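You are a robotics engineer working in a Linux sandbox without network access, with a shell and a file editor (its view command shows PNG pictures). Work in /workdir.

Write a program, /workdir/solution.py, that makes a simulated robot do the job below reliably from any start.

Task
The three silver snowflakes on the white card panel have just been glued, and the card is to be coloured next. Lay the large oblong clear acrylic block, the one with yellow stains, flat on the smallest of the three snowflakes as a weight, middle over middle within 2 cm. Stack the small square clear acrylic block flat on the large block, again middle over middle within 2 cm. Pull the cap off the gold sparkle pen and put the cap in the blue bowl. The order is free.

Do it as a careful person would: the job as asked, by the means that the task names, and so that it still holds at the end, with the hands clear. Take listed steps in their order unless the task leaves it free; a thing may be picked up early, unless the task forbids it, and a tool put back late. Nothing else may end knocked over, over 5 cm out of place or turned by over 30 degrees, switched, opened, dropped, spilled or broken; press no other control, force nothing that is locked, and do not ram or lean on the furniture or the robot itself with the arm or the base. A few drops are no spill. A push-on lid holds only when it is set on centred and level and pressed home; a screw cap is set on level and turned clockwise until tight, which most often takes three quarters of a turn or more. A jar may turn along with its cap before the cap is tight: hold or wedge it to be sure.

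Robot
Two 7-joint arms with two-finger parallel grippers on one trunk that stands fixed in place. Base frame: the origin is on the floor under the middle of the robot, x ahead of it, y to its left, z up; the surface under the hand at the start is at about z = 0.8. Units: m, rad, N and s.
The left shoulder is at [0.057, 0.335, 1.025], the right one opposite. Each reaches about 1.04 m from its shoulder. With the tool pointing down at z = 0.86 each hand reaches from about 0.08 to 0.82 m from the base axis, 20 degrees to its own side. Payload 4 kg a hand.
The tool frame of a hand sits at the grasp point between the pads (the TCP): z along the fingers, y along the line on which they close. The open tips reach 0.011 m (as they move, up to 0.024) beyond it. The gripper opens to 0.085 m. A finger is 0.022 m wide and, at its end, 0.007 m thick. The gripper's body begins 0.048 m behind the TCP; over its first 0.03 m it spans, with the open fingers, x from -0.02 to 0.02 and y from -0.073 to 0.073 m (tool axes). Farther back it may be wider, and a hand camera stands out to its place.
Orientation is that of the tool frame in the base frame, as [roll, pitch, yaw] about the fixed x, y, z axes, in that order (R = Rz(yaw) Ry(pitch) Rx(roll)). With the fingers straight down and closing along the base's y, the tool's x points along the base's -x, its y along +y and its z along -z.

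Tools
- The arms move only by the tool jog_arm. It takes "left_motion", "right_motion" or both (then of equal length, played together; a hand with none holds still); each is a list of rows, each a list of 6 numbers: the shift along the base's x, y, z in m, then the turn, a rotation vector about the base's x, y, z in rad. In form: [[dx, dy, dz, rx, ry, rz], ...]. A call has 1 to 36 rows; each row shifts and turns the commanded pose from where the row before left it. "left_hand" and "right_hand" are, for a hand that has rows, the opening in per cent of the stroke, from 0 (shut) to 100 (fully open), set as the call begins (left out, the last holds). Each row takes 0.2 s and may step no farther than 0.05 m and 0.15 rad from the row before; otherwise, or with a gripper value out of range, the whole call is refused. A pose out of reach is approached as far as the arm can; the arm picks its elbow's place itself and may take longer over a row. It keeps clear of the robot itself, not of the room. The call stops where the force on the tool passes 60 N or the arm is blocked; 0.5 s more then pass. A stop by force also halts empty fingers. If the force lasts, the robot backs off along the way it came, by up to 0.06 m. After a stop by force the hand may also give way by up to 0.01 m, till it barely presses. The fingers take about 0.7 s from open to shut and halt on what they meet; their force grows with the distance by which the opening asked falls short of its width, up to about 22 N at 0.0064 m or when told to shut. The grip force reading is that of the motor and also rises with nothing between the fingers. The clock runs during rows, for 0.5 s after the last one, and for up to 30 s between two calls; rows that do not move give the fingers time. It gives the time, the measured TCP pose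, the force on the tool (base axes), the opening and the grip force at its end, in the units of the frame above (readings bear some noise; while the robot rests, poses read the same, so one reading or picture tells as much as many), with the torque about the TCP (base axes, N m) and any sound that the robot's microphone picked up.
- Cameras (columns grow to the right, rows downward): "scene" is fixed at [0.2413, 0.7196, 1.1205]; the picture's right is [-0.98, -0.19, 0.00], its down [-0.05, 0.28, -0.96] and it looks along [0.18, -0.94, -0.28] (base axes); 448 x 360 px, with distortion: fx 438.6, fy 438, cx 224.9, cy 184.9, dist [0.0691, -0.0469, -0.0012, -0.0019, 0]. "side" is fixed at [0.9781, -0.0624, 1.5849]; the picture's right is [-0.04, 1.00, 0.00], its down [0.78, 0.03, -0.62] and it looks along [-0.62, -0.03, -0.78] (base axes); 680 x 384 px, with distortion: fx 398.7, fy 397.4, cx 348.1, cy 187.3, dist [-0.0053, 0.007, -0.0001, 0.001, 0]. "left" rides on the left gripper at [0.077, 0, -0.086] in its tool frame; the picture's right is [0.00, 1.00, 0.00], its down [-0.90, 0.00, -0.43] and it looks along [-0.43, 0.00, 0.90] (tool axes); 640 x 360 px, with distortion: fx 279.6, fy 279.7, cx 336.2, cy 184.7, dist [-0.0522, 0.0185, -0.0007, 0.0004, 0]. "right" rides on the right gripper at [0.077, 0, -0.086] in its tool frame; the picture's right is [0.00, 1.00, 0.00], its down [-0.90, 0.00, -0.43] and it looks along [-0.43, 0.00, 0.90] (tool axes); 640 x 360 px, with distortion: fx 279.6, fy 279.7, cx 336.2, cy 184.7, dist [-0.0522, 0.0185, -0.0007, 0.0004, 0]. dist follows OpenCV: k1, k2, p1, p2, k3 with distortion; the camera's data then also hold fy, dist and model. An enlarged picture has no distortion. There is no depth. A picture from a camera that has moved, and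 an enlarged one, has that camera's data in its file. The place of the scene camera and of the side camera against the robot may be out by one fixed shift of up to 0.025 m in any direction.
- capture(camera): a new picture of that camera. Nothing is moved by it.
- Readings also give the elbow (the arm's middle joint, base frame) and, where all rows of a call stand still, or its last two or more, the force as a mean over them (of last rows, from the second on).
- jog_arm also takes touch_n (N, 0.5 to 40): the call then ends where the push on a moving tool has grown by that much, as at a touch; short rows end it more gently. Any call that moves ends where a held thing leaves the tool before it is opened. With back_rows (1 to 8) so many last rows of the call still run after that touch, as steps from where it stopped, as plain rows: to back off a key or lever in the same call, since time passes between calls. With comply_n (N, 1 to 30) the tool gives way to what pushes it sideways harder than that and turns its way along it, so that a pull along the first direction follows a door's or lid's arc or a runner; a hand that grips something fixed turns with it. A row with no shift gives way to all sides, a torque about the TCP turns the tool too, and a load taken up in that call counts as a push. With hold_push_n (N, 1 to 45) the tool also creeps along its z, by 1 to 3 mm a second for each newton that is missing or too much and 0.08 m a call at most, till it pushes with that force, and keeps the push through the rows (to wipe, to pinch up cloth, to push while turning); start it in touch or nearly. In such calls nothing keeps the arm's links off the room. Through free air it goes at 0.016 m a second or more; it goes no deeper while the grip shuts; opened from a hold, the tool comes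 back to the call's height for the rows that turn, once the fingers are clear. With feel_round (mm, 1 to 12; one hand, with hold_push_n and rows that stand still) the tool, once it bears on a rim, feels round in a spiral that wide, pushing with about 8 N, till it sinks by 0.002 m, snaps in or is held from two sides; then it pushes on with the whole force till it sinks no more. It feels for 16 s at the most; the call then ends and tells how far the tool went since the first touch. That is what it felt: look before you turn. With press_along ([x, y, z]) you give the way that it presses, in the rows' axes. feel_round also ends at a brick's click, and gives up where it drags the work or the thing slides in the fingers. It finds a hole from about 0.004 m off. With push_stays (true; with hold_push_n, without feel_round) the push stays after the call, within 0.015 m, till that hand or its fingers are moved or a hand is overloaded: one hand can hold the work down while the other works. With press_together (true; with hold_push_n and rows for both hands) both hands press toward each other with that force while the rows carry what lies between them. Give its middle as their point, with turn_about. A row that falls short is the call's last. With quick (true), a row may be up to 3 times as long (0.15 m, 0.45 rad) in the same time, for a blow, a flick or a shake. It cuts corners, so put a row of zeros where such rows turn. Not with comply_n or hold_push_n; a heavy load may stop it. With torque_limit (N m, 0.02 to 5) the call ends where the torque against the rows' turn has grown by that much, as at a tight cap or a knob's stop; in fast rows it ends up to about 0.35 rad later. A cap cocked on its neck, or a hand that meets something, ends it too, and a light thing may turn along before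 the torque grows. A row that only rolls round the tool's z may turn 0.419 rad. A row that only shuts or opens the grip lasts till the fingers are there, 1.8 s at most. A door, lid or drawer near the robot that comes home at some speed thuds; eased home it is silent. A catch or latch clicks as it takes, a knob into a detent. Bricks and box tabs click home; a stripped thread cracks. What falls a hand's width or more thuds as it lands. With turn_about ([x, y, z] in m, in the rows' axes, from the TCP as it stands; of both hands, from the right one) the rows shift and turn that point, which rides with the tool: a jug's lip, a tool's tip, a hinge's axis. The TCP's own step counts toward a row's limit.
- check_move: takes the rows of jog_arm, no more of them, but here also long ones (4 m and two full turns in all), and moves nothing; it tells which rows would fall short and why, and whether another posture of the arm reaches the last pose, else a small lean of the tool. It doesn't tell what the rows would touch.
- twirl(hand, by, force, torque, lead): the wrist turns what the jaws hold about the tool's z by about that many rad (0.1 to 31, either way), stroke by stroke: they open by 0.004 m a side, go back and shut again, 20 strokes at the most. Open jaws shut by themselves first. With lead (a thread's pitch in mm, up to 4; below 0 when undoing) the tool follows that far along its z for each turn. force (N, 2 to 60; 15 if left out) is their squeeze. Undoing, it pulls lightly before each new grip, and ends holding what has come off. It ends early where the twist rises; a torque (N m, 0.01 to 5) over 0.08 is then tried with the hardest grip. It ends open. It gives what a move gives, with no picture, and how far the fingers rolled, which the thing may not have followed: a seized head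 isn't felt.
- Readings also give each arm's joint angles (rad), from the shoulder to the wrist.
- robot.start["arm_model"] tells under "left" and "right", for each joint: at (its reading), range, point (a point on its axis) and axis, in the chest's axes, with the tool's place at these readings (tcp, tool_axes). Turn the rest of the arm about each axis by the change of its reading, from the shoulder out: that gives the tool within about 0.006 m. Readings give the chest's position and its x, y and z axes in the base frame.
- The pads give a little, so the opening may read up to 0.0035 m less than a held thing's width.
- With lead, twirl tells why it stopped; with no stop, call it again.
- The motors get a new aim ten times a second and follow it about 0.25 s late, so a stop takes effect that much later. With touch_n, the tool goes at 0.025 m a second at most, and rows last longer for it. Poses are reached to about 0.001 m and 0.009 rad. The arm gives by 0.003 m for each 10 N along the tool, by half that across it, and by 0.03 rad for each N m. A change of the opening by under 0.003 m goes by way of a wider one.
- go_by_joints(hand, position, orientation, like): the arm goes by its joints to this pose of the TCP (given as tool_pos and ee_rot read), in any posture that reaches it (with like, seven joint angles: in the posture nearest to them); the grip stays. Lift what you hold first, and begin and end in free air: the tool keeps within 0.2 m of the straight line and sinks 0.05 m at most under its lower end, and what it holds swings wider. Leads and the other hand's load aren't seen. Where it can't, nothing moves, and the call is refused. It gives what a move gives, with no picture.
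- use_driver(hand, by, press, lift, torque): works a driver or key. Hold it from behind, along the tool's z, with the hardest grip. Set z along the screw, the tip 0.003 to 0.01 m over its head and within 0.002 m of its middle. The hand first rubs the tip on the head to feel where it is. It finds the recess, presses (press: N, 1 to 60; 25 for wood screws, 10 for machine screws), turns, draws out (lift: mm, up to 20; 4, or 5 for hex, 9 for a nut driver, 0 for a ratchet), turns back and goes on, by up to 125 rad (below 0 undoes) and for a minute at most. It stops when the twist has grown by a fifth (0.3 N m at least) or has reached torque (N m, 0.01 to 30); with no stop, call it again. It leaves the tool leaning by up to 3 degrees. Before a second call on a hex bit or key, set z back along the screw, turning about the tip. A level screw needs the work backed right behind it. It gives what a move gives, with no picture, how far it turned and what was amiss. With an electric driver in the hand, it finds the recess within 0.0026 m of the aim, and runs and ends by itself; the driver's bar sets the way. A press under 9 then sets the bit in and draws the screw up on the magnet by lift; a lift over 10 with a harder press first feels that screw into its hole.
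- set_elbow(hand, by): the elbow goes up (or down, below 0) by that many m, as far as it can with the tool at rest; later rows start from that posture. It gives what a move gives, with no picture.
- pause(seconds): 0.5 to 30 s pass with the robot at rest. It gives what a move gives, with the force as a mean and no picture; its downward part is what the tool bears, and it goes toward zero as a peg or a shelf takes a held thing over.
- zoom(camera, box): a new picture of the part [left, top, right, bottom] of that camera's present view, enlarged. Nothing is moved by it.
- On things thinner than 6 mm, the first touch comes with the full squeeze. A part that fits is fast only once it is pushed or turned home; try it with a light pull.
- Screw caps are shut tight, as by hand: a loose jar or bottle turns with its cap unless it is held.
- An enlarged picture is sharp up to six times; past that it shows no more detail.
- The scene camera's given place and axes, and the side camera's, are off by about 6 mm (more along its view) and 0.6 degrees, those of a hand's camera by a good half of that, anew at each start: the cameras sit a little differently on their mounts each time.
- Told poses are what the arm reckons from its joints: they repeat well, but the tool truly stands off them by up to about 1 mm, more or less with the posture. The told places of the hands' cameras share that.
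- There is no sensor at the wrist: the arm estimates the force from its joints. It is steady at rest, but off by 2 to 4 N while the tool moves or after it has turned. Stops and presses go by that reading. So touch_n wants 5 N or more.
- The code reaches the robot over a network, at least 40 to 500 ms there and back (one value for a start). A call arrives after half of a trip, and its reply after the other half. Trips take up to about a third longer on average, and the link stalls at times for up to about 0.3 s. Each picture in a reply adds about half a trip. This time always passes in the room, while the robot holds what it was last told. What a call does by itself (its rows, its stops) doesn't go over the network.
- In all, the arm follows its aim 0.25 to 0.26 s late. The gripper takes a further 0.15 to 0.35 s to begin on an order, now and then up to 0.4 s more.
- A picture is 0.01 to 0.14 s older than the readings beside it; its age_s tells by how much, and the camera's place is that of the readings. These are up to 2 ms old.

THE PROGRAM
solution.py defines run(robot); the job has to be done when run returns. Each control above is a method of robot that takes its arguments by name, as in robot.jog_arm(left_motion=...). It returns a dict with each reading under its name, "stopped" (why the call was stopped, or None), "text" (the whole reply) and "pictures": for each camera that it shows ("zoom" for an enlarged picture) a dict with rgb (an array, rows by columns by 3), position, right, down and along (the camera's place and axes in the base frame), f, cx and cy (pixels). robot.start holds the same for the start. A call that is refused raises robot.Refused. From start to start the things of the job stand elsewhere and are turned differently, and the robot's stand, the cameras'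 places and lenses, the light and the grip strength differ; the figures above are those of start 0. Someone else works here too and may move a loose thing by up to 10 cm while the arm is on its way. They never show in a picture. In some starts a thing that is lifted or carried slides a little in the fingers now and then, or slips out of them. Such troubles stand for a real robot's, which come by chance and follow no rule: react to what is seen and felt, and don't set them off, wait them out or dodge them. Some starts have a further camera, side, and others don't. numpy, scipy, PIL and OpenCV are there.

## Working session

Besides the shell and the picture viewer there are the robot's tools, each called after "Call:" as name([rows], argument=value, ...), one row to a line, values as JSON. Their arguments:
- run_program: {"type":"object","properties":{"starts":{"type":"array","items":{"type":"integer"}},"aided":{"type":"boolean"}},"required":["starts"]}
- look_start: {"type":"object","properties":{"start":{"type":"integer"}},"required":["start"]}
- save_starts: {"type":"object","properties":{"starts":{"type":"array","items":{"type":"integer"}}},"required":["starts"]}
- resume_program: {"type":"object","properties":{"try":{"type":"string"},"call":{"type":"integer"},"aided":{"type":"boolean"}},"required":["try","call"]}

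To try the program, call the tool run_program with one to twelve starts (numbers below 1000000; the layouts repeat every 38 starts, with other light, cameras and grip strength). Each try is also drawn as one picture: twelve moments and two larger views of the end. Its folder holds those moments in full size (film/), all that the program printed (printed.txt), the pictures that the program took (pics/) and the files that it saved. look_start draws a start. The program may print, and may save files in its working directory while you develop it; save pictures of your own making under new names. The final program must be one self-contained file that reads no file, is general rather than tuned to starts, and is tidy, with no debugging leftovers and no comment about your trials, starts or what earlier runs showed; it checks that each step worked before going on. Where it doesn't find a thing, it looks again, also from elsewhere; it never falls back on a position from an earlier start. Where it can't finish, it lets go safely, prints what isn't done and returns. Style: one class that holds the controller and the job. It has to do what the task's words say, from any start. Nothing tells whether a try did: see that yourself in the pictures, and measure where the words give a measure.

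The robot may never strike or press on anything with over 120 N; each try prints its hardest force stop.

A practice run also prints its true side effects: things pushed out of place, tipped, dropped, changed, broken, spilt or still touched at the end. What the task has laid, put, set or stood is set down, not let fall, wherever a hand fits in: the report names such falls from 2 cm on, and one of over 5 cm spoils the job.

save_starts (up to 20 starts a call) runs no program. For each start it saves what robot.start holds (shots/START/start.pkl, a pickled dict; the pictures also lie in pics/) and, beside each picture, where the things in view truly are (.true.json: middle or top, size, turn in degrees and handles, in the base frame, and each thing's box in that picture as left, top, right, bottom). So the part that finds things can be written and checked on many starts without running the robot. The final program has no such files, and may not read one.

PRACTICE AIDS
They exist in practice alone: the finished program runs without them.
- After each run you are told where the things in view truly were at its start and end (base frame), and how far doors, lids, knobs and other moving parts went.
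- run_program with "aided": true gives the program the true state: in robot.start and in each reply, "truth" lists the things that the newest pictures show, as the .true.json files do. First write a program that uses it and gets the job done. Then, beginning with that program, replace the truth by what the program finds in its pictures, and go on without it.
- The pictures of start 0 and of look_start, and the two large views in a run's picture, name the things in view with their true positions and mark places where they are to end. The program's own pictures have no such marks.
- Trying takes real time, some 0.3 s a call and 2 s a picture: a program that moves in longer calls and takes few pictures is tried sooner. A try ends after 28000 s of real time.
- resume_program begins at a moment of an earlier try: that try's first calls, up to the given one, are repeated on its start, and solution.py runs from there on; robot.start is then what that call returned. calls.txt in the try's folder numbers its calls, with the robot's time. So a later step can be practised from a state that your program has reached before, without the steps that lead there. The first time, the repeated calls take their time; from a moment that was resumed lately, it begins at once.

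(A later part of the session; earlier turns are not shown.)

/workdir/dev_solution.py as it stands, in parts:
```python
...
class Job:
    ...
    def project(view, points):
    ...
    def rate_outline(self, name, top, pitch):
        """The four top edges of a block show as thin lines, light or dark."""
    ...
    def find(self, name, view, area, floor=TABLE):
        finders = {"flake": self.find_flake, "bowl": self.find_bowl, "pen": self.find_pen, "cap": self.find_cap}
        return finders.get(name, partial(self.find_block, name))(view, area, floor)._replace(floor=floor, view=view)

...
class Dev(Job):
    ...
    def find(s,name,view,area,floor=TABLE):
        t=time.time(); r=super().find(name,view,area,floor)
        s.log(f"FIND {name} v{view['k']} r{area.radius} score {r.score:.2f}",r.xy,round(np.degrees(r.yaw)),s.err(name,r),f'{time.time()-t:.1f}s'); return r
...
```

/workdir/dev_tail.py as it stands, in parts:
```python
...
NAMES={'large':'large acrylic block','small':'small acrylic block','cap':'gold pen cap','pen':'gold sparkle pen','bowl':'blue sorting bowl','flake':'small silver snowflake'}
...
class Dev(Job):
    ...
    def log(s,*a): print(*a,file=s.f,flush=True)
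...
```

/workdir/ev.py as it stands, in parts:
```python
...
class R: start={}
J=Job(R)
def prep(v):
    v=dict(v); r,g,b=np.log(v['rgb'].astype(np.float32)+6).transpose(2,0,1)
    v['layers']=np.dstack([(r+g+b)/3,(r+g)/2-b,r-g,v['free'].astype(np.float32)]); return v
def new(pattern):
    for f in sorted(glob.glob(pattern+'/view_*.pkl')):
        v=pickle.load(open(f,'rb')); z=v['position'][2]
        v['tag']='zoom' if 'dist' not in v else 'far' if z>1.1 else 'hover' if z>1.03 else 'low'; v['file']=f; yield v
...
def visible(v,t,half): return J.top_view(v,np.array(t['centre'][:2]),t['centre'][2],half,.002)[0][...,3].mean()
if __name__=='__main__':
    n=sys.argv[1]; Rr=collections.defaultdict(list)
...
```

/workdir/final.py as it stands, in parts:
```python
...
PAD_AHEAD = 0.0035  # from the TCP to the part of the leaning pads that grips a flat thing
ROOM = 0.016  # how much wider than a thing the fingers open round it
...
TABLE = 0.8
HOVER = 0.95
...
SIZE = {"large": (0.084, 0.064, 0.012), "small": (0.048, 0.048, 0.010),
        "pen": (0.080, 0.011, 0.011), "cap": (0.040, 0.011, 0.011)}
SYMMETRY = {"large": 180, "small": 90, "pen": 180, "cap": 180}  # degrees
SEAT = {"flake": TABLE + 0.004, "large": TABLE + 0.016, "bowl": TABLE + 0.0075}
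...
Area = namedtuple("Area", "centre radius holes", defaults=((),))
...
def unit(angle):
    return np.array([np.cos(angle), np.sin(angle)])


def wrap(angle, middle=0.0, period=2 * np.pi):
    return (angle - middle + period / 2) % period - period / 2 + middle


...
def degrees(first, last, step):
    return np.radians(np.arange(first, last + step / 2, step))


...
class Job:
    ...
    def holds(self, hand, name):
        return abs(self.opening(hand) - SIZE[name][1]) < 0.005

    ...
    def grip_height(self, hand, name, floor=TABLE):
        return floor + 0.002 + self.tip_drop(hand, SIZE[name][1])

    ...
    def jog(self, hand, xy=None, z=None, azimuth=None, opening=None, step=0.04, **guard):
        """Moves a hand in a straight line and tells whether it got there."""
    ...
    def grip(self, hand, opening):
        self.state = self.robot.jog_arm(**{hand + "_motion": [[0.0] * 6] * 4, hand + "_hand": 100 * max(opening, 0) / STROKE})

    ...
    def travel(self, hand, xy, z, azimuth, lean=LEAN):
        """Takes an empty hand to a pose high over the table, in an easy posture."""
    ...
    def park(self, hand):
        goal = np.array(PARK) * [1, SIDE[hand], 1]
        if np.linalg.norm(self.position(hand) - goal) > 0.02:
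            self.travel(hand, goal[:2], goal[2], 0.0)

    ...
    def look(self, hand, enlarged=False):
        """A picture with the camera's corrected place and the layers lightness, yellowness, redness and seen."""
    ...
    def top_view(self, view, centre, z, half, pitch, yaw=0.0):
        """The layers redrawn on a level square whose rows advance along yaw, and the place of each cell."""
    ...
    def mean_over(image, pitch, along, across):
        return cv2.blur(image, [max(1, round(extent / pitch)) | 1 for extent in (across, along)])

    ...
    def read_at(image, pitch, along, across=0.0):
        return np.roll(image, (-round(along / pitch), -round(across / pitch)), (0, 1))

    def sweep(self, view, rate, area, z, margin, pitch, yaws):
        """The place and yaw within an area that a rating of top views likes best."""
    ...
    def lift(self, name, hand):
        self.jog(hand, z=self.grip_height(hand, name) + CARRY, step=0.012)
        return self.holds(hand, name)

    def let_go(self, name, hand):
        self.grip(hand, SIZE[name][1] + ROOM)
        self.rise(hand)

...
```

Call:
resume_program(try="runs/011_start17", call=28, aided=true)

```text
start 17: the program ran to its end; ended at 510 s after 184 calls; force stops 0; side effects: block large is still touched; picture: runs/014_start17/film.png
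truly, at the start (base frame, m): large acrylic block middle [0.486, -0.031, 0.806], turned -90.0 degrees; small silver snowflake middle [0.769, -0.067, 0.804], turned -67.0 degrees; small acrylic block middle [0.411, 0.023, 0.805], turned -82.0 degrees; gold sparkle pen middle [0.506, -0.166, 0.806], turned -90.0 degrees; blue sorting bowl middle [0.484, -0.597, 0.821], turned -121.0 degrees; teal sparkle pen middle [0.627, -0.465, 0.806], turned 92.0 degrees; silver sparkle pen middle [0.664, -0.468, 0.806], turned 95.0 degrees; gold pen cap middle [0.506, -0.11, 0.806], turned -90.0 degrees; fine-tip glue bottle middle [0.506, 0.25, 0.812], turned -90.0 degrees; glue nozzle middle [0.545, 0.25, 0.812], turned -90.0 degrees; teal pen cap middle [0.629, -0.52, 0.806], turned 92.0 degrees; wax picker middle [0.735, -0.447, 0.804], turned -3.0 degrees; silver pen cap middle [0.669, -0.524, 0.806], turned 95.0 degrees; medium silver snowflake middle [0.727, -0.098, 0.804], turned -88.0 degrees; large silver snowflake middle [0.784, -0.134, 0.804], turned -33.0 degrees; white card panel middle [0.768, -0.105, 0.804], turned -129.0 degrees
truly, at the end (base frame, m): large acrylic block middle [0.767, -0.068, 0.818], turned -102.0 degrees; small silver snowflake middle [0.767, -0.059, 0.804], turned -62.0 degrees; small acrylic block middle [0.411, 0.023, 0.805], turned -82.0 degrees; gold sparkle pen middle [0.506, -0.166, 0.806], turned -90.0 degrees; blue sorting bowl middle [0.484, -0.597, 0.821], turned -121.0 degrees; white card panel middle [0.769, -0.095, 0.804], turned -123.0 degrees; grid paper pad middle [0.774, -0.111, 0.802], turned -90.0 degrees; medium silver snowflake middle [0.727, -0.092, 0.804], turned -82.0 degrees; large silver snowflake middle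 [0.782, -0.124, 0.804], turned -40.0 degrees; practice card middle [0.906, -0.243, 0.816], turned -100.0 degrees; scratched cutting plate middle [0.9, -0.258, 0.814], turned -96.0 degrees; frosted base plate middle [0.902, -0.262, 0.807], turned -97.0 degrees; yellow plastic shim middle [0.908, -0.259, 0.812], turned -93.0 degrees; aqua snowflake middle [0.881, -0.278, 0.817], turned -77.0 degrees; cream note card middle [0.755, 0.175, 0.8], turned -87.0 degrees; blue ink pad lid middle [0.855, 0.175, 0.812], turned -95.0 degrees
at28 [0.769, -0.0692, 0.8297] [0.3, 0.4, 1.8] [-0.19, 0.05, 0.0] [1, 6, 0, 0]
rest [0.7684, -0.0699, 0.8297] [-0.1, 0.3, 2.0] [-0.22, 0.08, -0.04] [1, 6, 0, 0]
rest [0.7684, -0.0698, 0.8297] [0.7, 0.3, 1.8] [-0.23, 0.16, -0.01] [0, 6, 0, 0]
up [0, 5, 0, 0]
rest [0, 5, 0, 0]
bad 13 [(11, 0.39, [-0.017, 0.014], 0.8295, [1, 2, 2, 2], [2, 0, 0, 0]), (14, 0.42, [-0.014, -0.001], 0.8295, [1, 1, 1, 1], [1, 0, 0, 0]), (17, -0.17, [-0.017, 0.013], 0.8295, [2, 2, 2, 2], [2, 0, 0, 0]), (23, 0.04, [-0.015, -0.005], 0.8295, [1, 1, 1, 1], [1, 0, 0, 0]), (24, 0.28, [0.003, 0.014], 0.8291, [1, 1, 1, 1], [1, 0, 0, 0]), (28, -0.13, [-0.017, -0.0], 0.8291, [1, 1, 1, 1], [1, 0, 0, 0]), (32, 0.2, [-0.004, 0.019], 0.8294, [1, 1, 1, 1], [2, 0, 0, 0]), (33, 0.45, [-0.008, -0.004], 0.8291, [1, 1, 1, 1], [1, 0, 0, 0])]
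```

```bash
cd /workdir && grep -v r0.34 runs/011_start17/log.txt | grep -v clutter | cut -c1-170 | sed 's/ q \[[^]]*\]//; s/ F \[/ [/; s/stopped in row [0-9]* ([a-z ]*)://' | sed -n '/TRACE small/,$p' | head -32; echo; grep -B2 -A4 REFUSED runs/011_start23/log.txt | cut -c1-200
```

```text
TRACE small v32 score 0.81 [ 0.7823 -0.039 ] 0.8160000000000001 err [-9.7 35. ]
LIES small large False
GRASP small right [-2. -2.] failed 0
  128 t289.2 go_ right [0.7417, -0.038, 0.9497] [-0.2, 2.3, 1.1] w 0.0848 0.0  
FIND small v33 r0.13 score 0.47 [ 0.8169 -0.0784] 9 err [24.9 -4.4] 0.3s
TRACE small v34 score 0.88 [ 0.7799 -0.0364] 0.8160000000000001 err [-12.1  37.6]
  132 t293.1 jog right [0.7779, -0.0364, 0.891] [1.3, 0.1, 0.1] w 0.064 0.0  
  133 t295.7 jog right [0.7753, -0.0365, 0.8565] [-1.2, 1.5, 0.5] w 0.064 0.0  
  134 t297.6 jog right [0.7757, -0.0357, 0.847] [1.0, 0.1, 1.9] w 0.064 0.6  the force on the tool 
  135 t299.2 jog right [0.7755, -0.0356, 0.847] [0.8, 0.2, 1.2] w 0.064 0.6  
  136 t300.7 jog right [0.7753, -0.0365, 0.8901] [0.4, -0.6, 1.0] w 0.064 0.1  
  137 t302.4 jog right [0.7752, -0.0363, 0.9498] [0.6, -1.0, -1.3] w 0.0848 0.1  
GRASP small right [-2. -2.] failed 1
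  138 t304.0 go_ right [0.7398, -0.0356, 0.9496] [-0.1, 0.0, -0.5] w 0.0848 0.1  
FIND small v35 r0.13 score 0.47 [ 0.816  -0.0639] 0 err [22.   9.1] 0.3s
TRACE small v36 score 0.91 [ 0.7804 -0.0359] 0.8160000000000001 err [-13.6  37.1]
  142 t307.8 jog right [0.7768, -0.0354, 0.8916] [0.5, -0.2, 0.1] w 0.064 0.0  
  143 t310.4 jog right [0.7768, -0.0364, 0.8562] [1.7, -1.2, 0.1] w 0.064 0.1  
  144 t312.3 jog right [0.7773, -0.0365, 0.8471] [-1.9, 0.9, 0.8] w 0.064 0.6  the force on the too
  145 t313.9 jog right [0.7773, -0.0364, 0.8472] [-1.5, 0.9, 0.7] w 0.064 0.0  
  146 t315.4 jog right [0.7772, -0.0368, 0.8898] [-1.5, 0.6, -0.5] w 0.064 0.0  
  147 t317.1 jog right [0.7767, -0.0372, 0.9492] [-2.5, 0.4, 0.3] w 0.0848 0.0  
GRASP small right [-0. -0.] failed 2
  148 t318.7 go_ right [0.7406, -0.0355, 0.9501] [-1.2, 1.9, 0.4] w 0.0848 0.1  
FIND small v37 r0.13 score 0.48 [ 0.8185 -0.0628] 9 err [23.5  9.2] 0.2s
TRACE small v38 score 0.89 [ 0.7804 -0.0359] 0.8160000000000001 err [-14.6  36.1]
  152 t322.6 jog right [0.7766, -0.0364, 0.891] [-2.2, 2.0, 1.0] w 0.064 0.0  
  153 t325.2 jog right [0.7766, -0.0357, 0.8556] [0.8, -1.1, -0.2] w 0.064 0.1  
  154 t327.2 jog right [0.7771, -0.0358, 0.8468] [0.5, -0.3, 0.5] w 0.064 0.4  the force on the too
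  155 t328.8 jog right [0.7771, -0.0357, 0.8469] [0.9, -0.7, 0.8] w 0.064 0.2  
  156 t330.4 jog right [0.7765, -0.0356, 0.8896] [0.3, 0.9, -1.7] w 0.064 0.0  
  157 t332.2 jog right [0.776, -0.0353, 0.9508] [-0.9, 1.1, -1.6] w 0.0848 0.2  

FIND bowl v4 r0.34 score 0.75 [ 0.3038 -0.4742] 0 err [1.8 1.8] 0.3s
  96 t239.4 go_ right [0.3804, -0.4498, 1.0603] F [0.4, -1.6, 1.0] w 0.0851 0.1 q [-0.6, -0.2, 0.0, 2.1, -0.4, 0.9, 0.8]  
  !! REFUSED go_by_joints it found no way there; nothing moved
  98 t245.2 jog left [0.2922, -0.4356, 0.9496] F [-0.4, 1.3, 1.8] w 0.0848 0.1 q [-1.7, -1.0, -2.4, 0.7, -0.8, 1.1, 0.4]  
FIND bowl v24 r0.13 score 0.77 [ 0.3023 -0.4787] 0 err [ 0.3 -2.7] 0.0s
LIES cap bowl False
  clutter cap 90 0.0
```

```bash
cd /workdir && python3 - <<'EOF'
import pickle,numpy as np,cv2
from ev import *
from PIL import Image
out=[]
for k,xy in ((32,(0.7823,-0.039)),(34,(0.7799,-0.0364))):
    v=pickle.load(open(f'runs/011_start17/view_{k:03d}.pkl','rb')); im=v['rgb'].copy()
    for n,c in (('small acrylic block',(255,0,0)),('large acrylic block',(0,0,255))):
        t=v['truth'][n]; print(n,t['centre'],t['yaw'],t['tilt']); u,w=J.project(v,np.array([t['centre']])); cv2.circle(im,(int(u[0]),int(w[0])),4,c,-1)
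    u,w=J.project(v,np.array([[*xy,.826]])); cv2.circle(im,(int(u[0]),int(w[0])),4,(0,255,0),-1)
    out.append(cv2.resize(im,(660,371),interpolation=cv2.INTER_AREA))
Image.fromarray(np.hstack(out)).save('pics/m.png')
EOF
```

```text
small acrylic block [0.792, -0.074, 0.821] -82.0 0
large acrylic block [0.795, -0.073, 0.811] 1.0 0
small acrylic block [0.792, -0.074, 0.821] -81.0 0
large acrylic block [0.796, -0.073, 0.811] 1.0 0
```

View /workdir/pics/m.png

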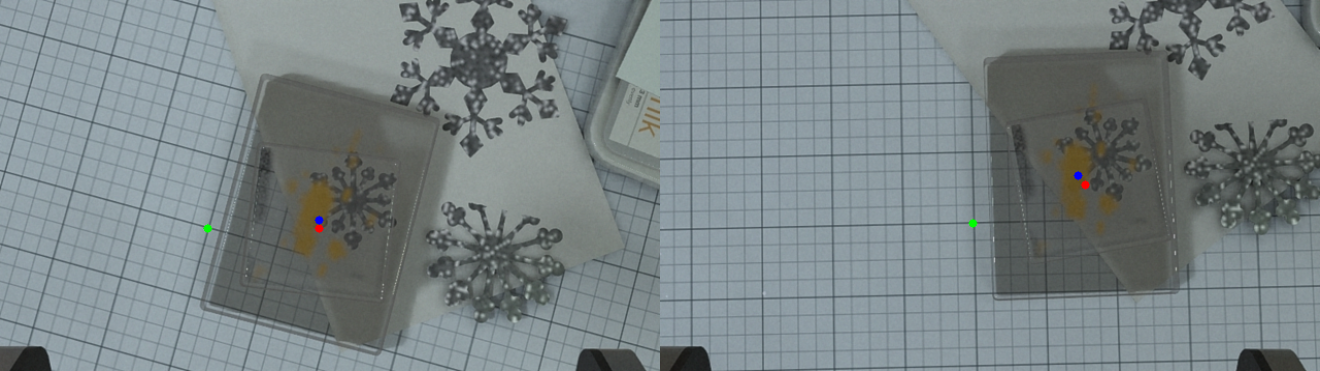

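```bash
cd /workdir && cat final.py dev_tail.py > solution.py && cat >> solution.py <<'EOF'

def run(robot):
    j=Dev(robot); rng=np.random.default_rng(int(abs(robot.start['right_tool_pos'][1])*1e4)); T=j.robot.truth
    j.park('left'); j.park('right'); j.look('right'); j.travel('right',np.array([.45,.05]),1.06,0); j.look('right'); j.travel('right',np.array([.55,-.05]),1.04,0); j.look('right')
    fl=np.array(T[NAMES['flake']]['centre'][:2]); hand='right'
    def move(name,xy,az,floor):
        t=T[NAMES[name]]; c=np.array(t['centre'][:2]); a=wrap(np.radians(t['yaw']),.5 if name=='small' else .9,np.radians(SYMMETRY[name]))
        j.travel(hand,c-.04*unit(a),HOVER,a); j.look(hand)
        t=T[NAMES[name]]; c=np.array(t['centre'][:2]); f=t['foot_top_z'][0]
        j.jog(hand,c-PAD_AHEAD*unit(a),.88,a,opening=SIZE[name][1]+ROOM); j.jog(hand,z=j.grip_height(hand,name,max(f,.8)+.001),step=.01); j.grip(hand,SIZE[name][1]-.012)
        if j.holds(hand,name):
            j.lift(name,hand); j.jog(hand,xy-PAD_AHEAD*unit(az),azimuth=az,step=.03); j.jog(hand,z=j.grip_height(hand,name,floor)+.001,step=.006)
        j.let_go(name,hand)
    def shots(name,tag):
        c=np.array(T[NAMES[name]]['centre'][:2]); az=rng.uniform(0,1.2)
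        for off,zoom in ((rng.uniform(-.06,.06,2),0),(rng.uniform(-.01,.01,2),1)):
            j.travel(hand,c+off-.04*unit(az),HOVER,az); j.look(hand); j.log('SHOT',name,tag,j.k-1)
            if zoom: j.look(hand,True); j.log('SHOT',name,tag+'zoom',j.k-1)
    spots=lambda:[(fl+[-.13,rng.uniform(-.1,.08)],rng.uniform(-.1,.1)),(fl+[rng.uniform(-.1,-.05),rng.uniform(.04,.08)],rng.uniform(0,1.2)),(fl+[-.06,-.07]+rng.uniform(-.02,.02,2),rng.uniform(0,1.2)),(fl+[-.155,rng.uniform(-.1,.05)],rng.uniform(0,1.2))]
    for xy,az in spots():
        move('large',xy,az+(1.57 if az<.2 else .3),.804); shots('large','pad')
    move('large',fl,rng.choice([1.57,1.1,1.3]),.8043)
    for xy,az in spots():
        xy=fl+(xy-fl)*max(1,.09/np.linalg.norm(xy-fl)); move('small',xy,az,.804); shots('small','pad')
    j.travel(hand,np.array([.58,-.1]),1.04,0); j.look(hand); j.log('SHOT small wide',j.k-1)
    for off,az in (([0,0],0.02),(rng.uniform(-.018,.018,2),rng.uniform(-.15,.15)),(rng.uniform(-.018,.018,2),rng.uniform(.2,1.2))):
        move('small',fl+off,az,.8163); shots('small','top')
EOF
```

```text
(no output)
```

Call:
run_program(starts=[43,51,60,66], aided=true)

```text
start 43: the program ran to its end; ended at 374 s after 193 calls; force stops 0; side effects: none; picture: runs/015_start43/film.png
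truly, at the start (base frame, m): large acrylic block middle [0.404, -0.145, 0.806], turned -90.0 degrees; small silver snowflake middle [0.769, -0.067, 0.804], turned -67.0 degrees; small acrylic block middle [0.416, 0.127, 0.805], turned 111.0 degrees; gold sparkle pen middle [0.506, -0.166, 0.806], turned -90.0 degrees; blue sorting bowl middle [0.54, -0.471, 0.821], turned 107.0 degrees; gold pen cap middle [0.506, -0.11, 0.806], turned -90.0 degrees; fine-tip glue bottle middle [0.505, 0.25, 0.812], turned -90.0 degrees; glue nozzle middle [0.545, 0.25, 0.812], turned -90.0 degrees; teal sparkle pen middle [0.627, -0.464, 0.806], turned 92.0 degrees; silver sparkle pen middle [0.664, -0.468, 0.806], turned 95.0 degrees; teal pen cap middle [0.629, -0.52, 0.806], turned 92.0 degrees; medium silver snowflake middle [0.727, -0.097, 0.804], turned -88.0 degrees; wax picker middle [0.735, -0.447, 0.804], turned -3.0 degrees; silver pen cap middle [0.669, -0.524, 0.806], turned 95.0 degrees; white card panel middle [0.768, -0.105, 0.804], turned -129.0 degrees; large silver snowflake middle [0.784, -0.134, 0.804], turned -33.0 degrees
truly, at the end (base frame, m): large acrylic block middle [0.769, -0.067, 0.81], turned -105.0 degrees; small silver snowflake middle [0.769, -0.067, 0.804], turned -67.0 degrees; small acrylic block middle [0.785, -0.058, 0.821], turned 105.0 degrees; gold sparkle pen middle [0.506, -0.166, 0.806], turned -90.0 degrees; blue sorting bowl middle [0.54, -0.471, 0.821], turned 107.0 degrees; white card panel middle [0.768, -0.105, 0.804], turned -129.0 degrees; medium silver snowflake middle [0.727, -0.097, 0.804], turned -88.0 degrees; grid paper pad middle [0.774, -0.111, 0.802], turned -90.0 degrees; large silver snowflake middle [0.784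, -0.134, 0.804], turned -33.0 degrees; practice card middle [0.906, -0.243, 0.816], turned -100.0 degrees; scratched cutting plate middle [0.901, -0.257, 0.814], turned -96.0 degrees; aqua snowflake middle [0.882, -0.278, 0.817], turned -77.0 degrees; yellow plastic shim middle [0.908, -0.259, 0.812], turned -93.0 degrees; frosted base plate middle [0.902, -0.262, 0.807], turned -97.0 degrees; gold pen cap middle [0.506, -0.11, 0.806], turned -90.0 degrees; cream note card middle [0.755, 0.175, 0.8], turned -87.0 degrees

start 51: the program ran to its end; ended at 327 s after 193 calls; force stops 0; side effects: block small doesn't lie flat; picture: runs/015_start51/film.png
truly, at the start (base frame, m): large acrylic block middle [0.408, 0.116, 0.806], turned -90.0 degrees; small silver snowflake middle [0.719, 0.033, 0.804], turned -67.0 degrees; small acrylic block middle [0.378, 0.301, 0.805], turned 97.0 degrees; gold sparkle pen middle [0.456, -0.066, 0.806], turned -90.0 degrees; blue sorting bowl middle [0.462, -0.223, 0.821], turned -6.0 degrees; fine-tip glue bottle middle [0.456, 0.35, 0.812], turned -90.0 degrees; glue nozzle middle [0.495, 0.35, 0.812], turned -90.0 degrees; gold pen cap middle [0.456, -0.01, 0.806], turned -90.0 degrees; white background card middle [0.62, 0.4, 0.8], turned -94.0 degrees; medium silver snowflake middle [0.677, 0.002, 0.804], turned -88.0 degrees; cream note card middle [0.705, 0.275, 0.8], turned -87.0 degrees; ink blending tool middle [0.725, 0.385, 0.832], turned -90.0 degrees; white card panel middle [0.718, -0.005, 0.804], turned -129.0 degrees; grid paper pad middle [0.724, -0.011, 0.802], turned -90.0 degrees; large silver snowflake middle [0.734, -0.034, 0.804], turned -33.0 degrees; teal sparkle pen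 middle [0.577, -0.365, 0.806], turned 92.0 degrees
truly, at the end (base frame, m): large acrylic block middle [0.672, 0.008, 0.81], turned -99.0 degrees; small silver snowflake middle [0.719, 0.033, 0.804], turned -67.0 degrees; small acrylic block middle [0.726, 0.038, 0.817], turned 154.0 degrees; gold sparkle pen middle [0.456, -0.066, 0.806], turned -90.0 degrees; blue sorting bowl middle [0.462, -0.223, 0.821], turned -6.0 degrees; medium silver snowflake middle [0.677, 0.003, 0.804], turned -88.0 degrees; white card panel middle [0.719, -0.005, 0.804], turned -129.0 degrees; grid paper pad middle [0.724, -0.011, 0.802], turned -90.0 degrees; large silver snowflake middle [0.734, -0.035, 0.804], turned -39.0 degrees; gold pen cap middle [0.456, -0.01, 0.806], turned -90.0 degrees; fine-tip glue bottle middle [0.456, 0.35, 0.812], turned -90.0 degrees; practice card middle [0.856, -0.143, 0.816], turned -100.0 degrees; scratched cutting plate middle [0.85, -0.158, 0.814], turned -96.0 degrees; cream note card middle [0.705, 0.275, 0.8], turned -87.0 degrees; glue nozzle middle [0.495, 0.35, 0.812], turned -90.0 degrees; aqua snowflake middle [0.831, -0.178, 0.817], turned -77.0 degrees
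truly, parts that move: die press crank turns from 0 (shut) to 1440 (open) degrees: 0 at the start, 0 to 0 on the way, 0 at the end

start 60: the program ran to its end; ended at 373 s after 196 calls; force stops 0; side effects: none; picture: runs/015_start60/film.png
truly, at the start (base frame, m): large acrylic block middle [0.35, 0.167, 0.806], turned -90.0 degrees; small silver snowflake middle [0.719, 0.033, 0.804], turned -67.0 degrees; small acrylic block middle [0.519, 0.275, 0.805], turned 2.0 degrees; gold sparkle pen middle [0.456, -0.066, 0.806], turned -90.0 degrees; blue sorting bowl middle [0.487, -0.269, 0.821], turned -6.0 degrees; fine-tip glue bottle middle [0.455, 0.35, 0.812], turned -90.0 degrees; glue nozzle middle [0.495, 0.35, 0.812], turned -90.0 degrees; gold pen cap middle [0.456, -0.01, 0.806], turned -90.0 degrees; white background card middle [0.62, 0.4, 0.8], turned -94.0 degrees; medium silver snowflake middle [0.677, 0.003, 0.804], turned -88.0 degrees; teal sparkle pen middle [0.577, -0.364, 0.806], turned 92.0 degrees; cream note card middle [0.705, 0.275, 0.8], turned -87.0 degrees; ink blending tool middle [0.725, 0.385, 0.832], turned -90.0 degrees; silver sparkle pen middle [0.614, -0.368, 0.806], turned 95.0 degrees; white card panel middle [0.718, -0.005, 0.804], turned -129.0 degrees; grid paper pad middle [0.724, -0.011, 0.802], turned -90.0 degrees
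truly, at the end (base frame, m): large acrylic block middle [0.719, 0.034, 0.81], turned -90.0 degrees; small silver snowflake middle [0.719, 0.033, 0.804], turned -67.0 degrees; small acrylic block middle [0.728, 0.026, 0.821], turned 25.0 degrees; gold sparkle pen middle [0.456, -0.066, 0.806], turned -90.0 degrees; blue sorting bowl middle [0.487, -0.269, 0.821], turned -6.0 degrees; white card panel middle [0.718, -0.005, 0.804], turned -129.0 degrees; large silver snowflake middle [0.734, -0.034, 0.804], turned -33.0 degrees; grid paper pad middle [0.724, -0.011, 0.802], turned -90.0 degrees; medium silver snowflake middle [0.677, 0.002, 0.804], turned -88.0 degrees; practice card middle [0.856, -0.143, 0.816], turned -100.0 degrees; scratched cutting plate middle [0.851, -0.157, 0.814], turned -96.0 degrees; aqua snowflake middle [0.832, -0.178, 0.817], turned -77.0 degrees; yellow plastic shim middle [0.858, -0.159, 0.812], turned -93.0 degrees; frosted base plate middle [0.852, -0.162, 0.807], turned -97.0 degrees; fine-tip glue bottle middle [0.455, 0.35, 0.812], turned -90.0 degrees; glue nozzle middle [0.495, 0.35, 0.812], turned -90.0 degrees
truly, parts that move: die press crank turns from 0 (shut) to 1440 (open) degrees: 0 at the start, 0 to 0 on the way, 0 at the end

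start 66: the program ran to its end; ended at 327 s after 196 calls; force stops 0; side effects: none; picture: runs/015_start66/film.png
truly, at the start (base frame, m): large acrylic block middle [0.408, 0.206, 0.806], turned -90.0 degrees; small silver snowflake middle [0.669, -0.017, 0.804], turned -67.0 degrees; small acrylic block middle [0.284, 0.115, 0.805], turned 35.0 degrees; gold sparkle pen middle [0.406, -0.116, 0.806], turned -90.0 degrees; blue sorting bowl middle [0.312, -0.479, 0.821], turned 122.0 degrees; glue nozzle middle [0.445, 0.3, 0.812], turned -90.0 degrees; fine-tip glue bottle middle [0.405, 0.3, 0.812], turned -90.0 degrees; gold pen cap middle [0.406, -0.06, 0.806], turned -90.0 degrees; white background card middle [0.57, 0.35, 0.8], turned -94.0 degrees; cream note card middle [0.655, 0.225, 0.8], turned -87.0 degrees; ink blending tool middle [0.675, 0.335, 0.832], turned -90.0 degrees; medium silver snowflake middle [0.627, -0.047, 0.804], turned -88.0 degrees; noel stamp middle [0.735, 0.32, 0.813], turned -100.0 degrees; blue ink pad lid middle [0.755, 0.225, 0.812], turned -95.0 degrees; white card panel middle [0.668, -0.055, 0.804], turned -129.0 degrees; blue ink pad middle [0.755, 0.225, 0.807], turned -95.0 degrees
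truly, at the end (base frame, m): large acrylic block middle [0.67, -0.017, 0.81], turned -117.0 degrees; small silver snowflake middle [0.669, -0.017, 0.804], turned -67.0 degrees; small acrylic block middle [0.67, -0.009, 0.821], turned 65.0 degrees; gold sparkle pen middle [0.406, -0.116, 0.806], turned -90.0 degrees; blue sorting bowl middle [0.312, -0.479, 0.821], turned 122.0 degrees; medium silver snowflake middle [0.627, -0.048, 0.804], turned -88.0 degrees; white card panel middle [0.668, -0.055, 0.804], turned -129.0 degrees; grid paper pad middle [0.674, -0.061, 0.802], turned -90.0 degrees; large silver snowflake middle [0.684, -0.084, 0.804], turned -33.0 degrees; gold pen cap middle [0.406, -0.06, 0.806], turned -90.0 degrees; cream note card middle [0.655, 0.225, 0.8], turned -87.0 degrees; practice card middle [0.806, -0.193, 0.816], turned -100.0 degrees; fine-tip glue bottle middle [0.405, 0.3, 0.812], turned -90.0 degrees; blue ink pad lid middle [0.755, 0.225, 0.812], turned -95.0 degrees; scratched cutting plate middle [0.801, -0.207, 0.814], turned -96.0 degrees; glue nozzle middle [0.445, 0.3, 0.812], turned -90.0 degrees
```

```bash
cd /workdir && cat > ev2.py <<'EOF'
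from ev import *
import cv2
from PIL import Image
def shots():
    for d in sorted(glob.glob('runs/015_*')):
        for l in open(d+'/log.txt'):
            if l.startswith('SHOT'):
                _,n,tag,k=l.split(); v=pickle.load(open(f'{d}/view_{int(k):03d}.pkl','rb')); v['id']=d[-2:]+'/'+k; t=v['truth'][NAMES[n]]
                yield n,tag,v,t
if __name__=='__main__':
    tiles=[]; R=collections.defaultdict(list)
    for n,tag,v,t in shots():
        v=prep(v); c=np.array(t['centre'][:2])
        if 'zoom' in tag or tag=='top': continue
        r=J.find(n,v,Area(v['position'][:2],.13 if tag!='wide' else .34),.8)
        e=np.linalg.norm(r.xy-c)*1000
        R[n,tag].append(f"{v['id']}:{r.score:.2f}/{e:.0f}"+('t' if t['tilt']>1 else ''))
        if n=='small' and tag=='pad':
            u,w=J.project(v,np.array([t['centre']])); im=cv2.getRectSubPix(v['rgb'],(110,110),(float(u[0]),float(w[0]))); im=cv2.resize(im,(165,165),interpolation=cv2.INTER_CUBIC); cv2.putText(im,R[n,tag][-1],(0,12),0,.45,(255,0,0),1); tiles.append(im)
    for k,r in R.items(): print(k,' '.join(r))
    Image.fromarray(np.vstack([np.hstack(tiles[i:i+8]) for i in range(0,32,8)])).save('pics/m.png')
EOF
python3 ev2.py
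```

```text
('large', 'pad') 43/4:0.65/1 43/5:0.71/2 43/8:0.61/2 43/9:0.71/1 43/12:0.66/4 43/13:0.70/1 43/16:0.69/2t 43/17:0.69/2t 51/4:0.73/1 51/5:0.84/2 51/8:0.72/2 51/9:0.82/2 51/12:0.78/2 51/13:0.81/1 51/16:0.68/1t 51/17:0.77/2t 60/4:0.81/7 60/5:0.79/1 60/8:0.82/2 60/9:0.82/1 60/12:0.76/2 60/13:0.80/1 60/16:0.67/2t 60/17:0.78/2t 66/4:0.80/2 66/5:0.82/1 66/8:0.84/2 66/9:0.86/2 66/12:0.81/2 66/13:0.79/1 66/16:0.78/1t 66/17:0.81/2t
('small', 'pad') 43/21:0.62/4 43/22:0.67/2 43/25:0.70/2 43/26:0.75/1 43/29:0.66/3 43/30:0.73/3 43/33:0.77/2t 43/34:0.76/1t 51/21:0.74/1 51/22:0.75/3 51/25:0.76/0 51/26:0.82/1 51/29:0.56/6 51/30:0.56/8 51/33:0.77/3t 51/34:0.78/1t 60/21:0.63/4 60/22:0.68/3 60/25:0.79/3 60/26:0.81/3 60/29:0.79/3 60/30:0.80/1 60/33:0.66/2t 60/34:0.73/2t 66/21:0.74/1 66/22:0.76/2 66/25:0.81/1 66/26:0.82/1 66/29:0.79/2 66/30:0.84/1 66/33:0.65/1t 66/34:0.71/2t
('small', 'wide') 43/36:0.65/4t 51/36:0.80/3t 60/36:0.74/1t 66/36:0.78/3t
```

View /workdir/pics/m.png

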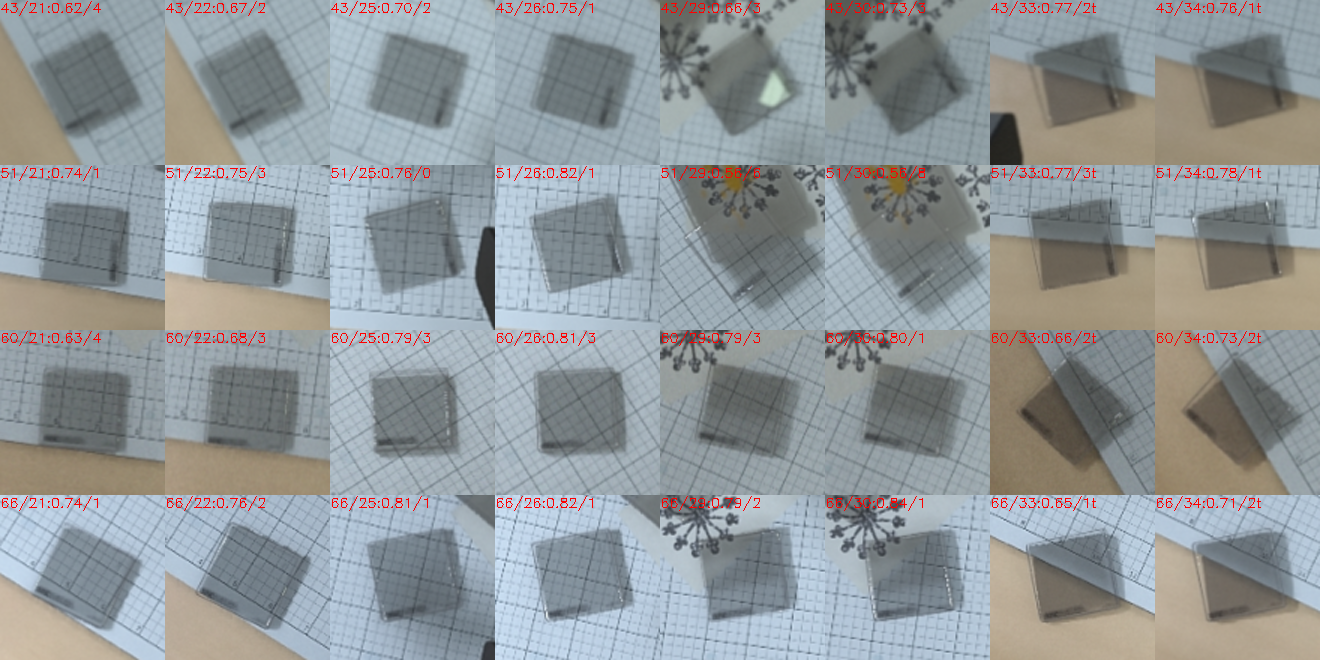

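```bash
cd /workdir && cat > ev3.py <<'EOF'
from ev2 import *
from final import degrees,SIZE,SEAT,TABLE
import itertools
def parts(top,pitch):
    s=J; length=width=0.024-0.0008; sides=[]; exts=[]
    for turned in (0,1):
        piece=width/2-0.001
        strip=s.mean_over(cv2.transpose(top) if turned else top,pitch,0,piece); light=strip[...,0]
        bend=np.abs(2*light-s.read_at(light,pitch,.001)-s.read_at(light,pitch,-.001))
        line,band=(s.mean_over(bend,pitch,e,0) for e in (.0024,.004))
        beside=np.minimum(s.read_at(band,pitch,.004),s.read_at(band,pitch,-.004))
        mark=np.tanh(np.abs(line)/.04)*np.clip((line-beside)/(line+.004),0,1)
        mark=np.where(s.mean_over(strip[...,3],pitch,.004,0)>.9,mark,.15)
        side=sum(s.read_at(mark,pitch,0,k*piece) for k in(-1.5,-.5,.5,1.5))/4
        a,b=(s.read_at(mark,pitch,0,k*piece) for k in(-3,3))
        for sg in(1,-1):
            f=lambda x:(lambda y:y.T if turned else y)(s.read_at(x,pitch,sg*length))
            sides.append(f(side)); exts.append((f(a),f(b)))
    return sides,exts
def variants(sides,exts):
    base=(sum(np.sqrt(x) for x in sides)/4)**2
    mn=[np.minimum(a,b) for a,b in exts]
    return dict(base=base,mean=base-.5*sum(a+b for a,b in exts)/8,minm=base-.7*sum(mn)/4,sq=base-sum(m*m for m in mn)/4*1.2)
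def views():
    for n,tag,v,t in shots():
        if 'zoom' in tag: yield v
    for f in sorted(glob.glob('runs/00[89]_*/view_*.pkl')+glob.glob('runs/01[01]_*/view_*.pkl')):
        if int(f[-7:-4])>45: continue
        v=pickle.load(open(f,'rb'))
        if 'dist' not in v: v['id']=f[5:8]+f[f.index('start')+5:f.index('/v')]+'/'+f[-6:-4]; yield v
res=[]
for v in views():
    v=prep(v); L=np.array(v['truth'][NAMES['large']]['centre']); t=v['truth'].get(NAMES['small']); c=np.array(t['centre']) if t else np.array([9,9,9])
    if np.linalg.norm(L[:2]-v['position'][:2])>.09: continue
    best=collections.defaultdict(lambda:[0,0,0])
    for yaw in degrees(0,88.5,1.5):
        top,xy=J.top_view(v,L[:2],.826,.09,.0005,yaw); ins=np.linalg.norm(xy-L[:2],axis=2)<.045
        d=np.linalg.norm(xy-c[:2],axis=2); al=t is not None and abs(wrap(yaw-np.radians(t['yaw']),0,np.pi/2))<.1
        tr=(d<.006)&al; 
        for k,sc in variants(*parts(top,.0005)).items():
            b=best[k]; b[0]=max(b[0],sc[tr&ins].max(initial=0)); b[1]=max(b[1],sc[ins&(d>.008)].max(initial=0)); b[2]=max(b[2],sc[(d>.008)&(np.linalg.norm(xy-L[:2],axis=2)<.012)].max(initial=0))
    res.append((v['id'],c[2]>.8195 and np.linalg.norm(c[:2]-L[:2])<.045,dict(best)))
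pickle.dump(res,open('ev3.pkl','wb'))
for k in res[0][2]:
    on=np.array([r[2][k] for r in res if r[1]]); off=np.array([r[2][k] for r in res if not r[1]])
    print(k,len(on),len(off),'true',np.sort(on[:,0])[:6]*100,'med',np.median(on[:,0]).round(2),'margin',np.sort(on[:,0]-on[:,1])[:5]*100,'false(on)',np.sort(on[:,1])[-4:]*100,'false(off)',np.sort(off[:,1])[-5:]*100,'central',np.sort(off[:,2])[-3:]*100)
EOF
time python3 ev3.py
```

```text
base 62 19 true [49.9 55.4 60.5 62.2 63.9 64.2] med 0.74 margin [-27.3 -22.3 -18.2 -17.  -15.3] false(on) [80.9 81.1 81.2 81.2] false(off) [87.3 87.6 87.6 88.3 88.9] central [82.6 83.3 85.1]
mean 62 19 true [43.2 46.9 49.4 52.2 54.4 54.8] med 0.66 margin [-22.7 -16.5 -15.3 -12.5  -9.6] false(on) [66.6 66.9 67.3 72.1] false(off) [71.7 71.8 72.2 72.5 73.5] central [63.4 65.6 66.2]
minm 62 19 true [47.3 51.2 56.  61.  61.5 62.8] med 0.71 margin [-21.  -16.6 -11.5  -6.7  -5.1] false(on) [70.8 71.5 72.8 73.3] false(off) [76.3 77.  77.6 77.8 78.6] central [70.3 71.7 78.6]
sq 62 19 true [49.2 53.7 58.4 61.8 62.5 62.8] med 0.73 margin [-19.1 -17.4 -11.6  -8.6  -6.8] false(on) [74.8 75.1 75.8 77.8] false(off) [79.7 79.7 80.  80.3 82.6] central [74.1 74.2 80.3]
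real	4m29.267s
user	4m13.508s
sys	0m25.187s
```

```bash
cd /workdir && cat > ev4.py <<'EOF'
from ev2 import *
from final import degrees,Area
from functools import partial
def views():
    for n,tag,v,t in shots():
        if 'zoom' in tag: yield v
    for f in sorted(glob.glob('runs/00[89]_*/view_*.pkl')+glob.glob('runs/01[01]_*/view_*.pkl')):
        if int(f[-7:-4])>45: continue
        v=pickle.load(open(f,'rb'))
        if 'dist' not in v: v['id']=f[5:8]+f[f.index('start')+5:f.index('/v')]+'/'+f[-6:-4]; yield v
if __name__=='__main__':
    tops=[]
    for v in views():
        t=v['truth'].get(NAMES['small'])
        if not t or t['centre'][2]<.8195: continue
        v=prep(v); c=np.array(t['centre'][:2]); y=np.radians(t['yaw'])
        if np.linalg.norm(c-v['position'][:2])>.06: continue
        r=J.sweep(v,partial(J.rate_outline,'small'),Area(c,.005),.826,.05,.0005,y+degrees(-2,2,1))
        top,_=J.top_view(v,r.xy,.826,.035,.0005,r.yaw); l=top[...,0]; tops.append(l-np.median(l[25:-25,25:-25]))
    tops=np.array(tops); m=np.median(tops,0); print(len(tops))
    g=lambda x,k:cv2.resize(np.clip(150+x*k,0,255).astype(np.uint8),None,fx=1.5,fy=1.5,interpolation=cv2.INTER_CUBIC)
    pick=tops[::len(tops)//11][:11]
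    tl=[g(m,500)]+[g(x,250) for x in pick]
    Image.fromarray(np.vstack([np.hstack(tl[:6]),np.hstack(tl[6:])])).save('pics/m.png')
    s=cv2.blur(m,(5,5)); i,j=np.unravel_index(s[24:-24,24:-24].argmin(),s[24:-24,24:-24].shape); i+=24;j+=24; print('min at along,across mm',(i-70)/2,(j-70)/2)
    print((s[22:119:4,j]*100).round()); print((s[i,22:119:4]*100).round())
EOF
python3 ev4.py
```

```text
60
min at along,across mm -20.5 15.0
[  0. -21. -36.  -9.   5.   5.   4.   2.   2.   1.   1.   1.   1.   2.   2.   2.   2.   3.   3.   4.   4.   5.   6.   3.  -0.]
[ -0.  -1.  -4.  -4.  -4.   0.   2.   2.   2.   2.  -2. -11. -19. -20. -18. -19. -21. -19. -22. -34. -37. -35. -29.  -7.   2.]
```

View /workdir/pics/m.png

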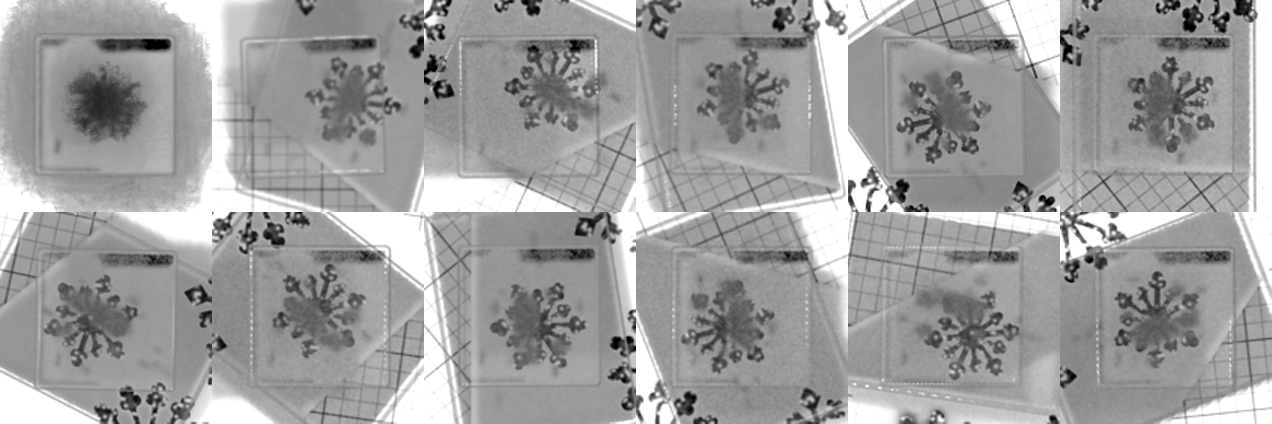

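```bash
cd /workdir && cat > ev5.py <<'EOF'
from ev4 import *
def smudge(top,pitch):
    s=J; best=0
    for turned in (0,1):
        strip=s.mean_over(top[...,0].T.copy() if turned else top[...,0].copy(),pitch,.002,.007)
        darker=np.minimum(s.read_at(strip,pitch,.0045),s.read_at(strip,pitch,-.0045))-strip
        mark=np.tanh(np.maximum(darker,0)/.15)
        bar=np.cbrt(mark*s.read_at(mark,pitch,0,.007)*s.read_at(mark,pitch,0,-.007))
        for a in(1,-1):
            for b in(1,-1):
                x=s.read_at(bar,pitch,a*.0205,b*.01)
                best=np.maximum(best,x.T if turned else x)
    return best
res=[]
for v in views():
    v=prep(v); L=np.array(v['truth'][NAMES['large']]['centre']); t=v['truth'].get(NAMES['small']); c=np.array(t['centre']) if t else np.array([9,9,9])
    if np.linalg.norm(L[:2]-v['position'][:2])>.09: continue
    best=collections.defaultdict(lambda:[0,0,0])
    for yaw in degrees(0,88,2):
        top,xy=J.top_view(v,L[:2],.826,.08,.0005,yaw); ins=np.linalg.norm(xy-L[:2],axis=2)<.045
        d=np.linalg.norm(xy-c[:2],axis=2); al=t is not None and abs(wrap(yaw-np.radians(t['yaw']),0,np.pi/2))<.1
        tr=(d<.006)&al; o=J.rate_outline('small',top,.0005); m=smudge(top,.0005)
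        for k,sc in dict(geo=np.sqrt(o*m),o7=o**.7*m**.3,m=m).items():
            b=best[k]; b[0]=max(b[0],sc[tr&ins].max(initial=0)); b[1]=max(b[1],sc[ins&(d>.008)].max(initial=0)); b[2]=max(b[2],sc[(d>.008)&(np.linalg.norm(xy-L[:2],axis=2)<.012)].max(initial=0))
    res.append((v['id'],c[2]>.8195 and np.linalg.norm(c[:2]-L[:2])<.045,dict(best)))
pickle.dump(res,open('ev5.pkl','wb'))
for k in res[0][2]:
    on=np.array([r[2][k] for r in res if r[1]]); off=np.array([r[2][k] for r in res if not r[1]])
    print(k,len(on),len(off),'true',np.sort(on[:,0])[:6]*100,'med',np.median(on[:,0]).round(2),'margin',np.sort(on[:,0]-on[:,1])[:5]*100,'false(on)',np.sort(on[:,1])[-4:]*100,'false(off)',np.sort(off[:,1])[-5:]*100,'central',np.sort(off[:,2])[-3:]*100)
print([(r[0],np.round(r[2]['geo'],2).tolist()) for r in res if (r[1] and r[2]['geo'][0]<r[2]['geo'][1]+.08) or (not r[1] and r[2]['geo'][1]>.6)])
EOF
time python3 ev5.py
```

```text
geo 62 19 true [60.7 61.7 62.5 67.  68.5 71.9] med 0.79 margin [-1.3  0.7  0.7  2.2  7.4] false(on) [68.7 69.  71.5 73.3] false(off) [65.  68.3 70.6 74.2 81.4] central [59.7 69.  79.5]
o7 62 19 true [59.6 60.  62.4 63.9 65.1 67.2] med 0.77 margin [-7.6  7.8  8.3  8.6  9.1] false(on) [62.  67.3 67.5 67.6] false(off) [64.  67.1 67.7 69.2 83. ] central [62.7 64.1 80.4]
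m 62 19 true [69.9 71.2 72.6 76.3 77.8 77.9] med 0.92 margin [-24.9 -24.6 -23.5 -23.1 -22.1] false(on) [ 99.9 100.  100.  100. ] false(off) [99.2 99.5 99.8 99.9 99.9] central [96.6 98.3 99.2]
[('43/14', [0.0, 0.61, 0.6]), ('51/14', [0.0, 0.61, 0.44]), ('51/44', [0.0, 0.74, 0.49]), ('51/48', [0.0, 0.6, 0.53]), ('60/6', [0.0, 0.71, 0.69]), ('60/10', [0.0, 0.63, 0.58]), ('60/14', [0.0, 0.68, 0.58]), ('66/6', [0.0, 0.81, 0.79]), ('66/14', [0.0, 0.65, 0.59]), ('00913/35', [0.6100000143051147, 0.5799999833106995, 0.4300000071525574]), ('0104/31', [0.7599999904632568, 0.6899999976158142, 0.5699999928474426]), ('01117/44', [0.6700000166893005, 0.6800000071525574, 0.41999998688697815]), ('01120/17', [0.6200000047683716, 0.6200000047683716, 0.41999998688697815]), ('01120/31', [0.6200000047683716, 0.6100000143051147, 0.44999998807907104])]
real	2m24.156s
user	2m15.765s
sys	0m13.072s
```

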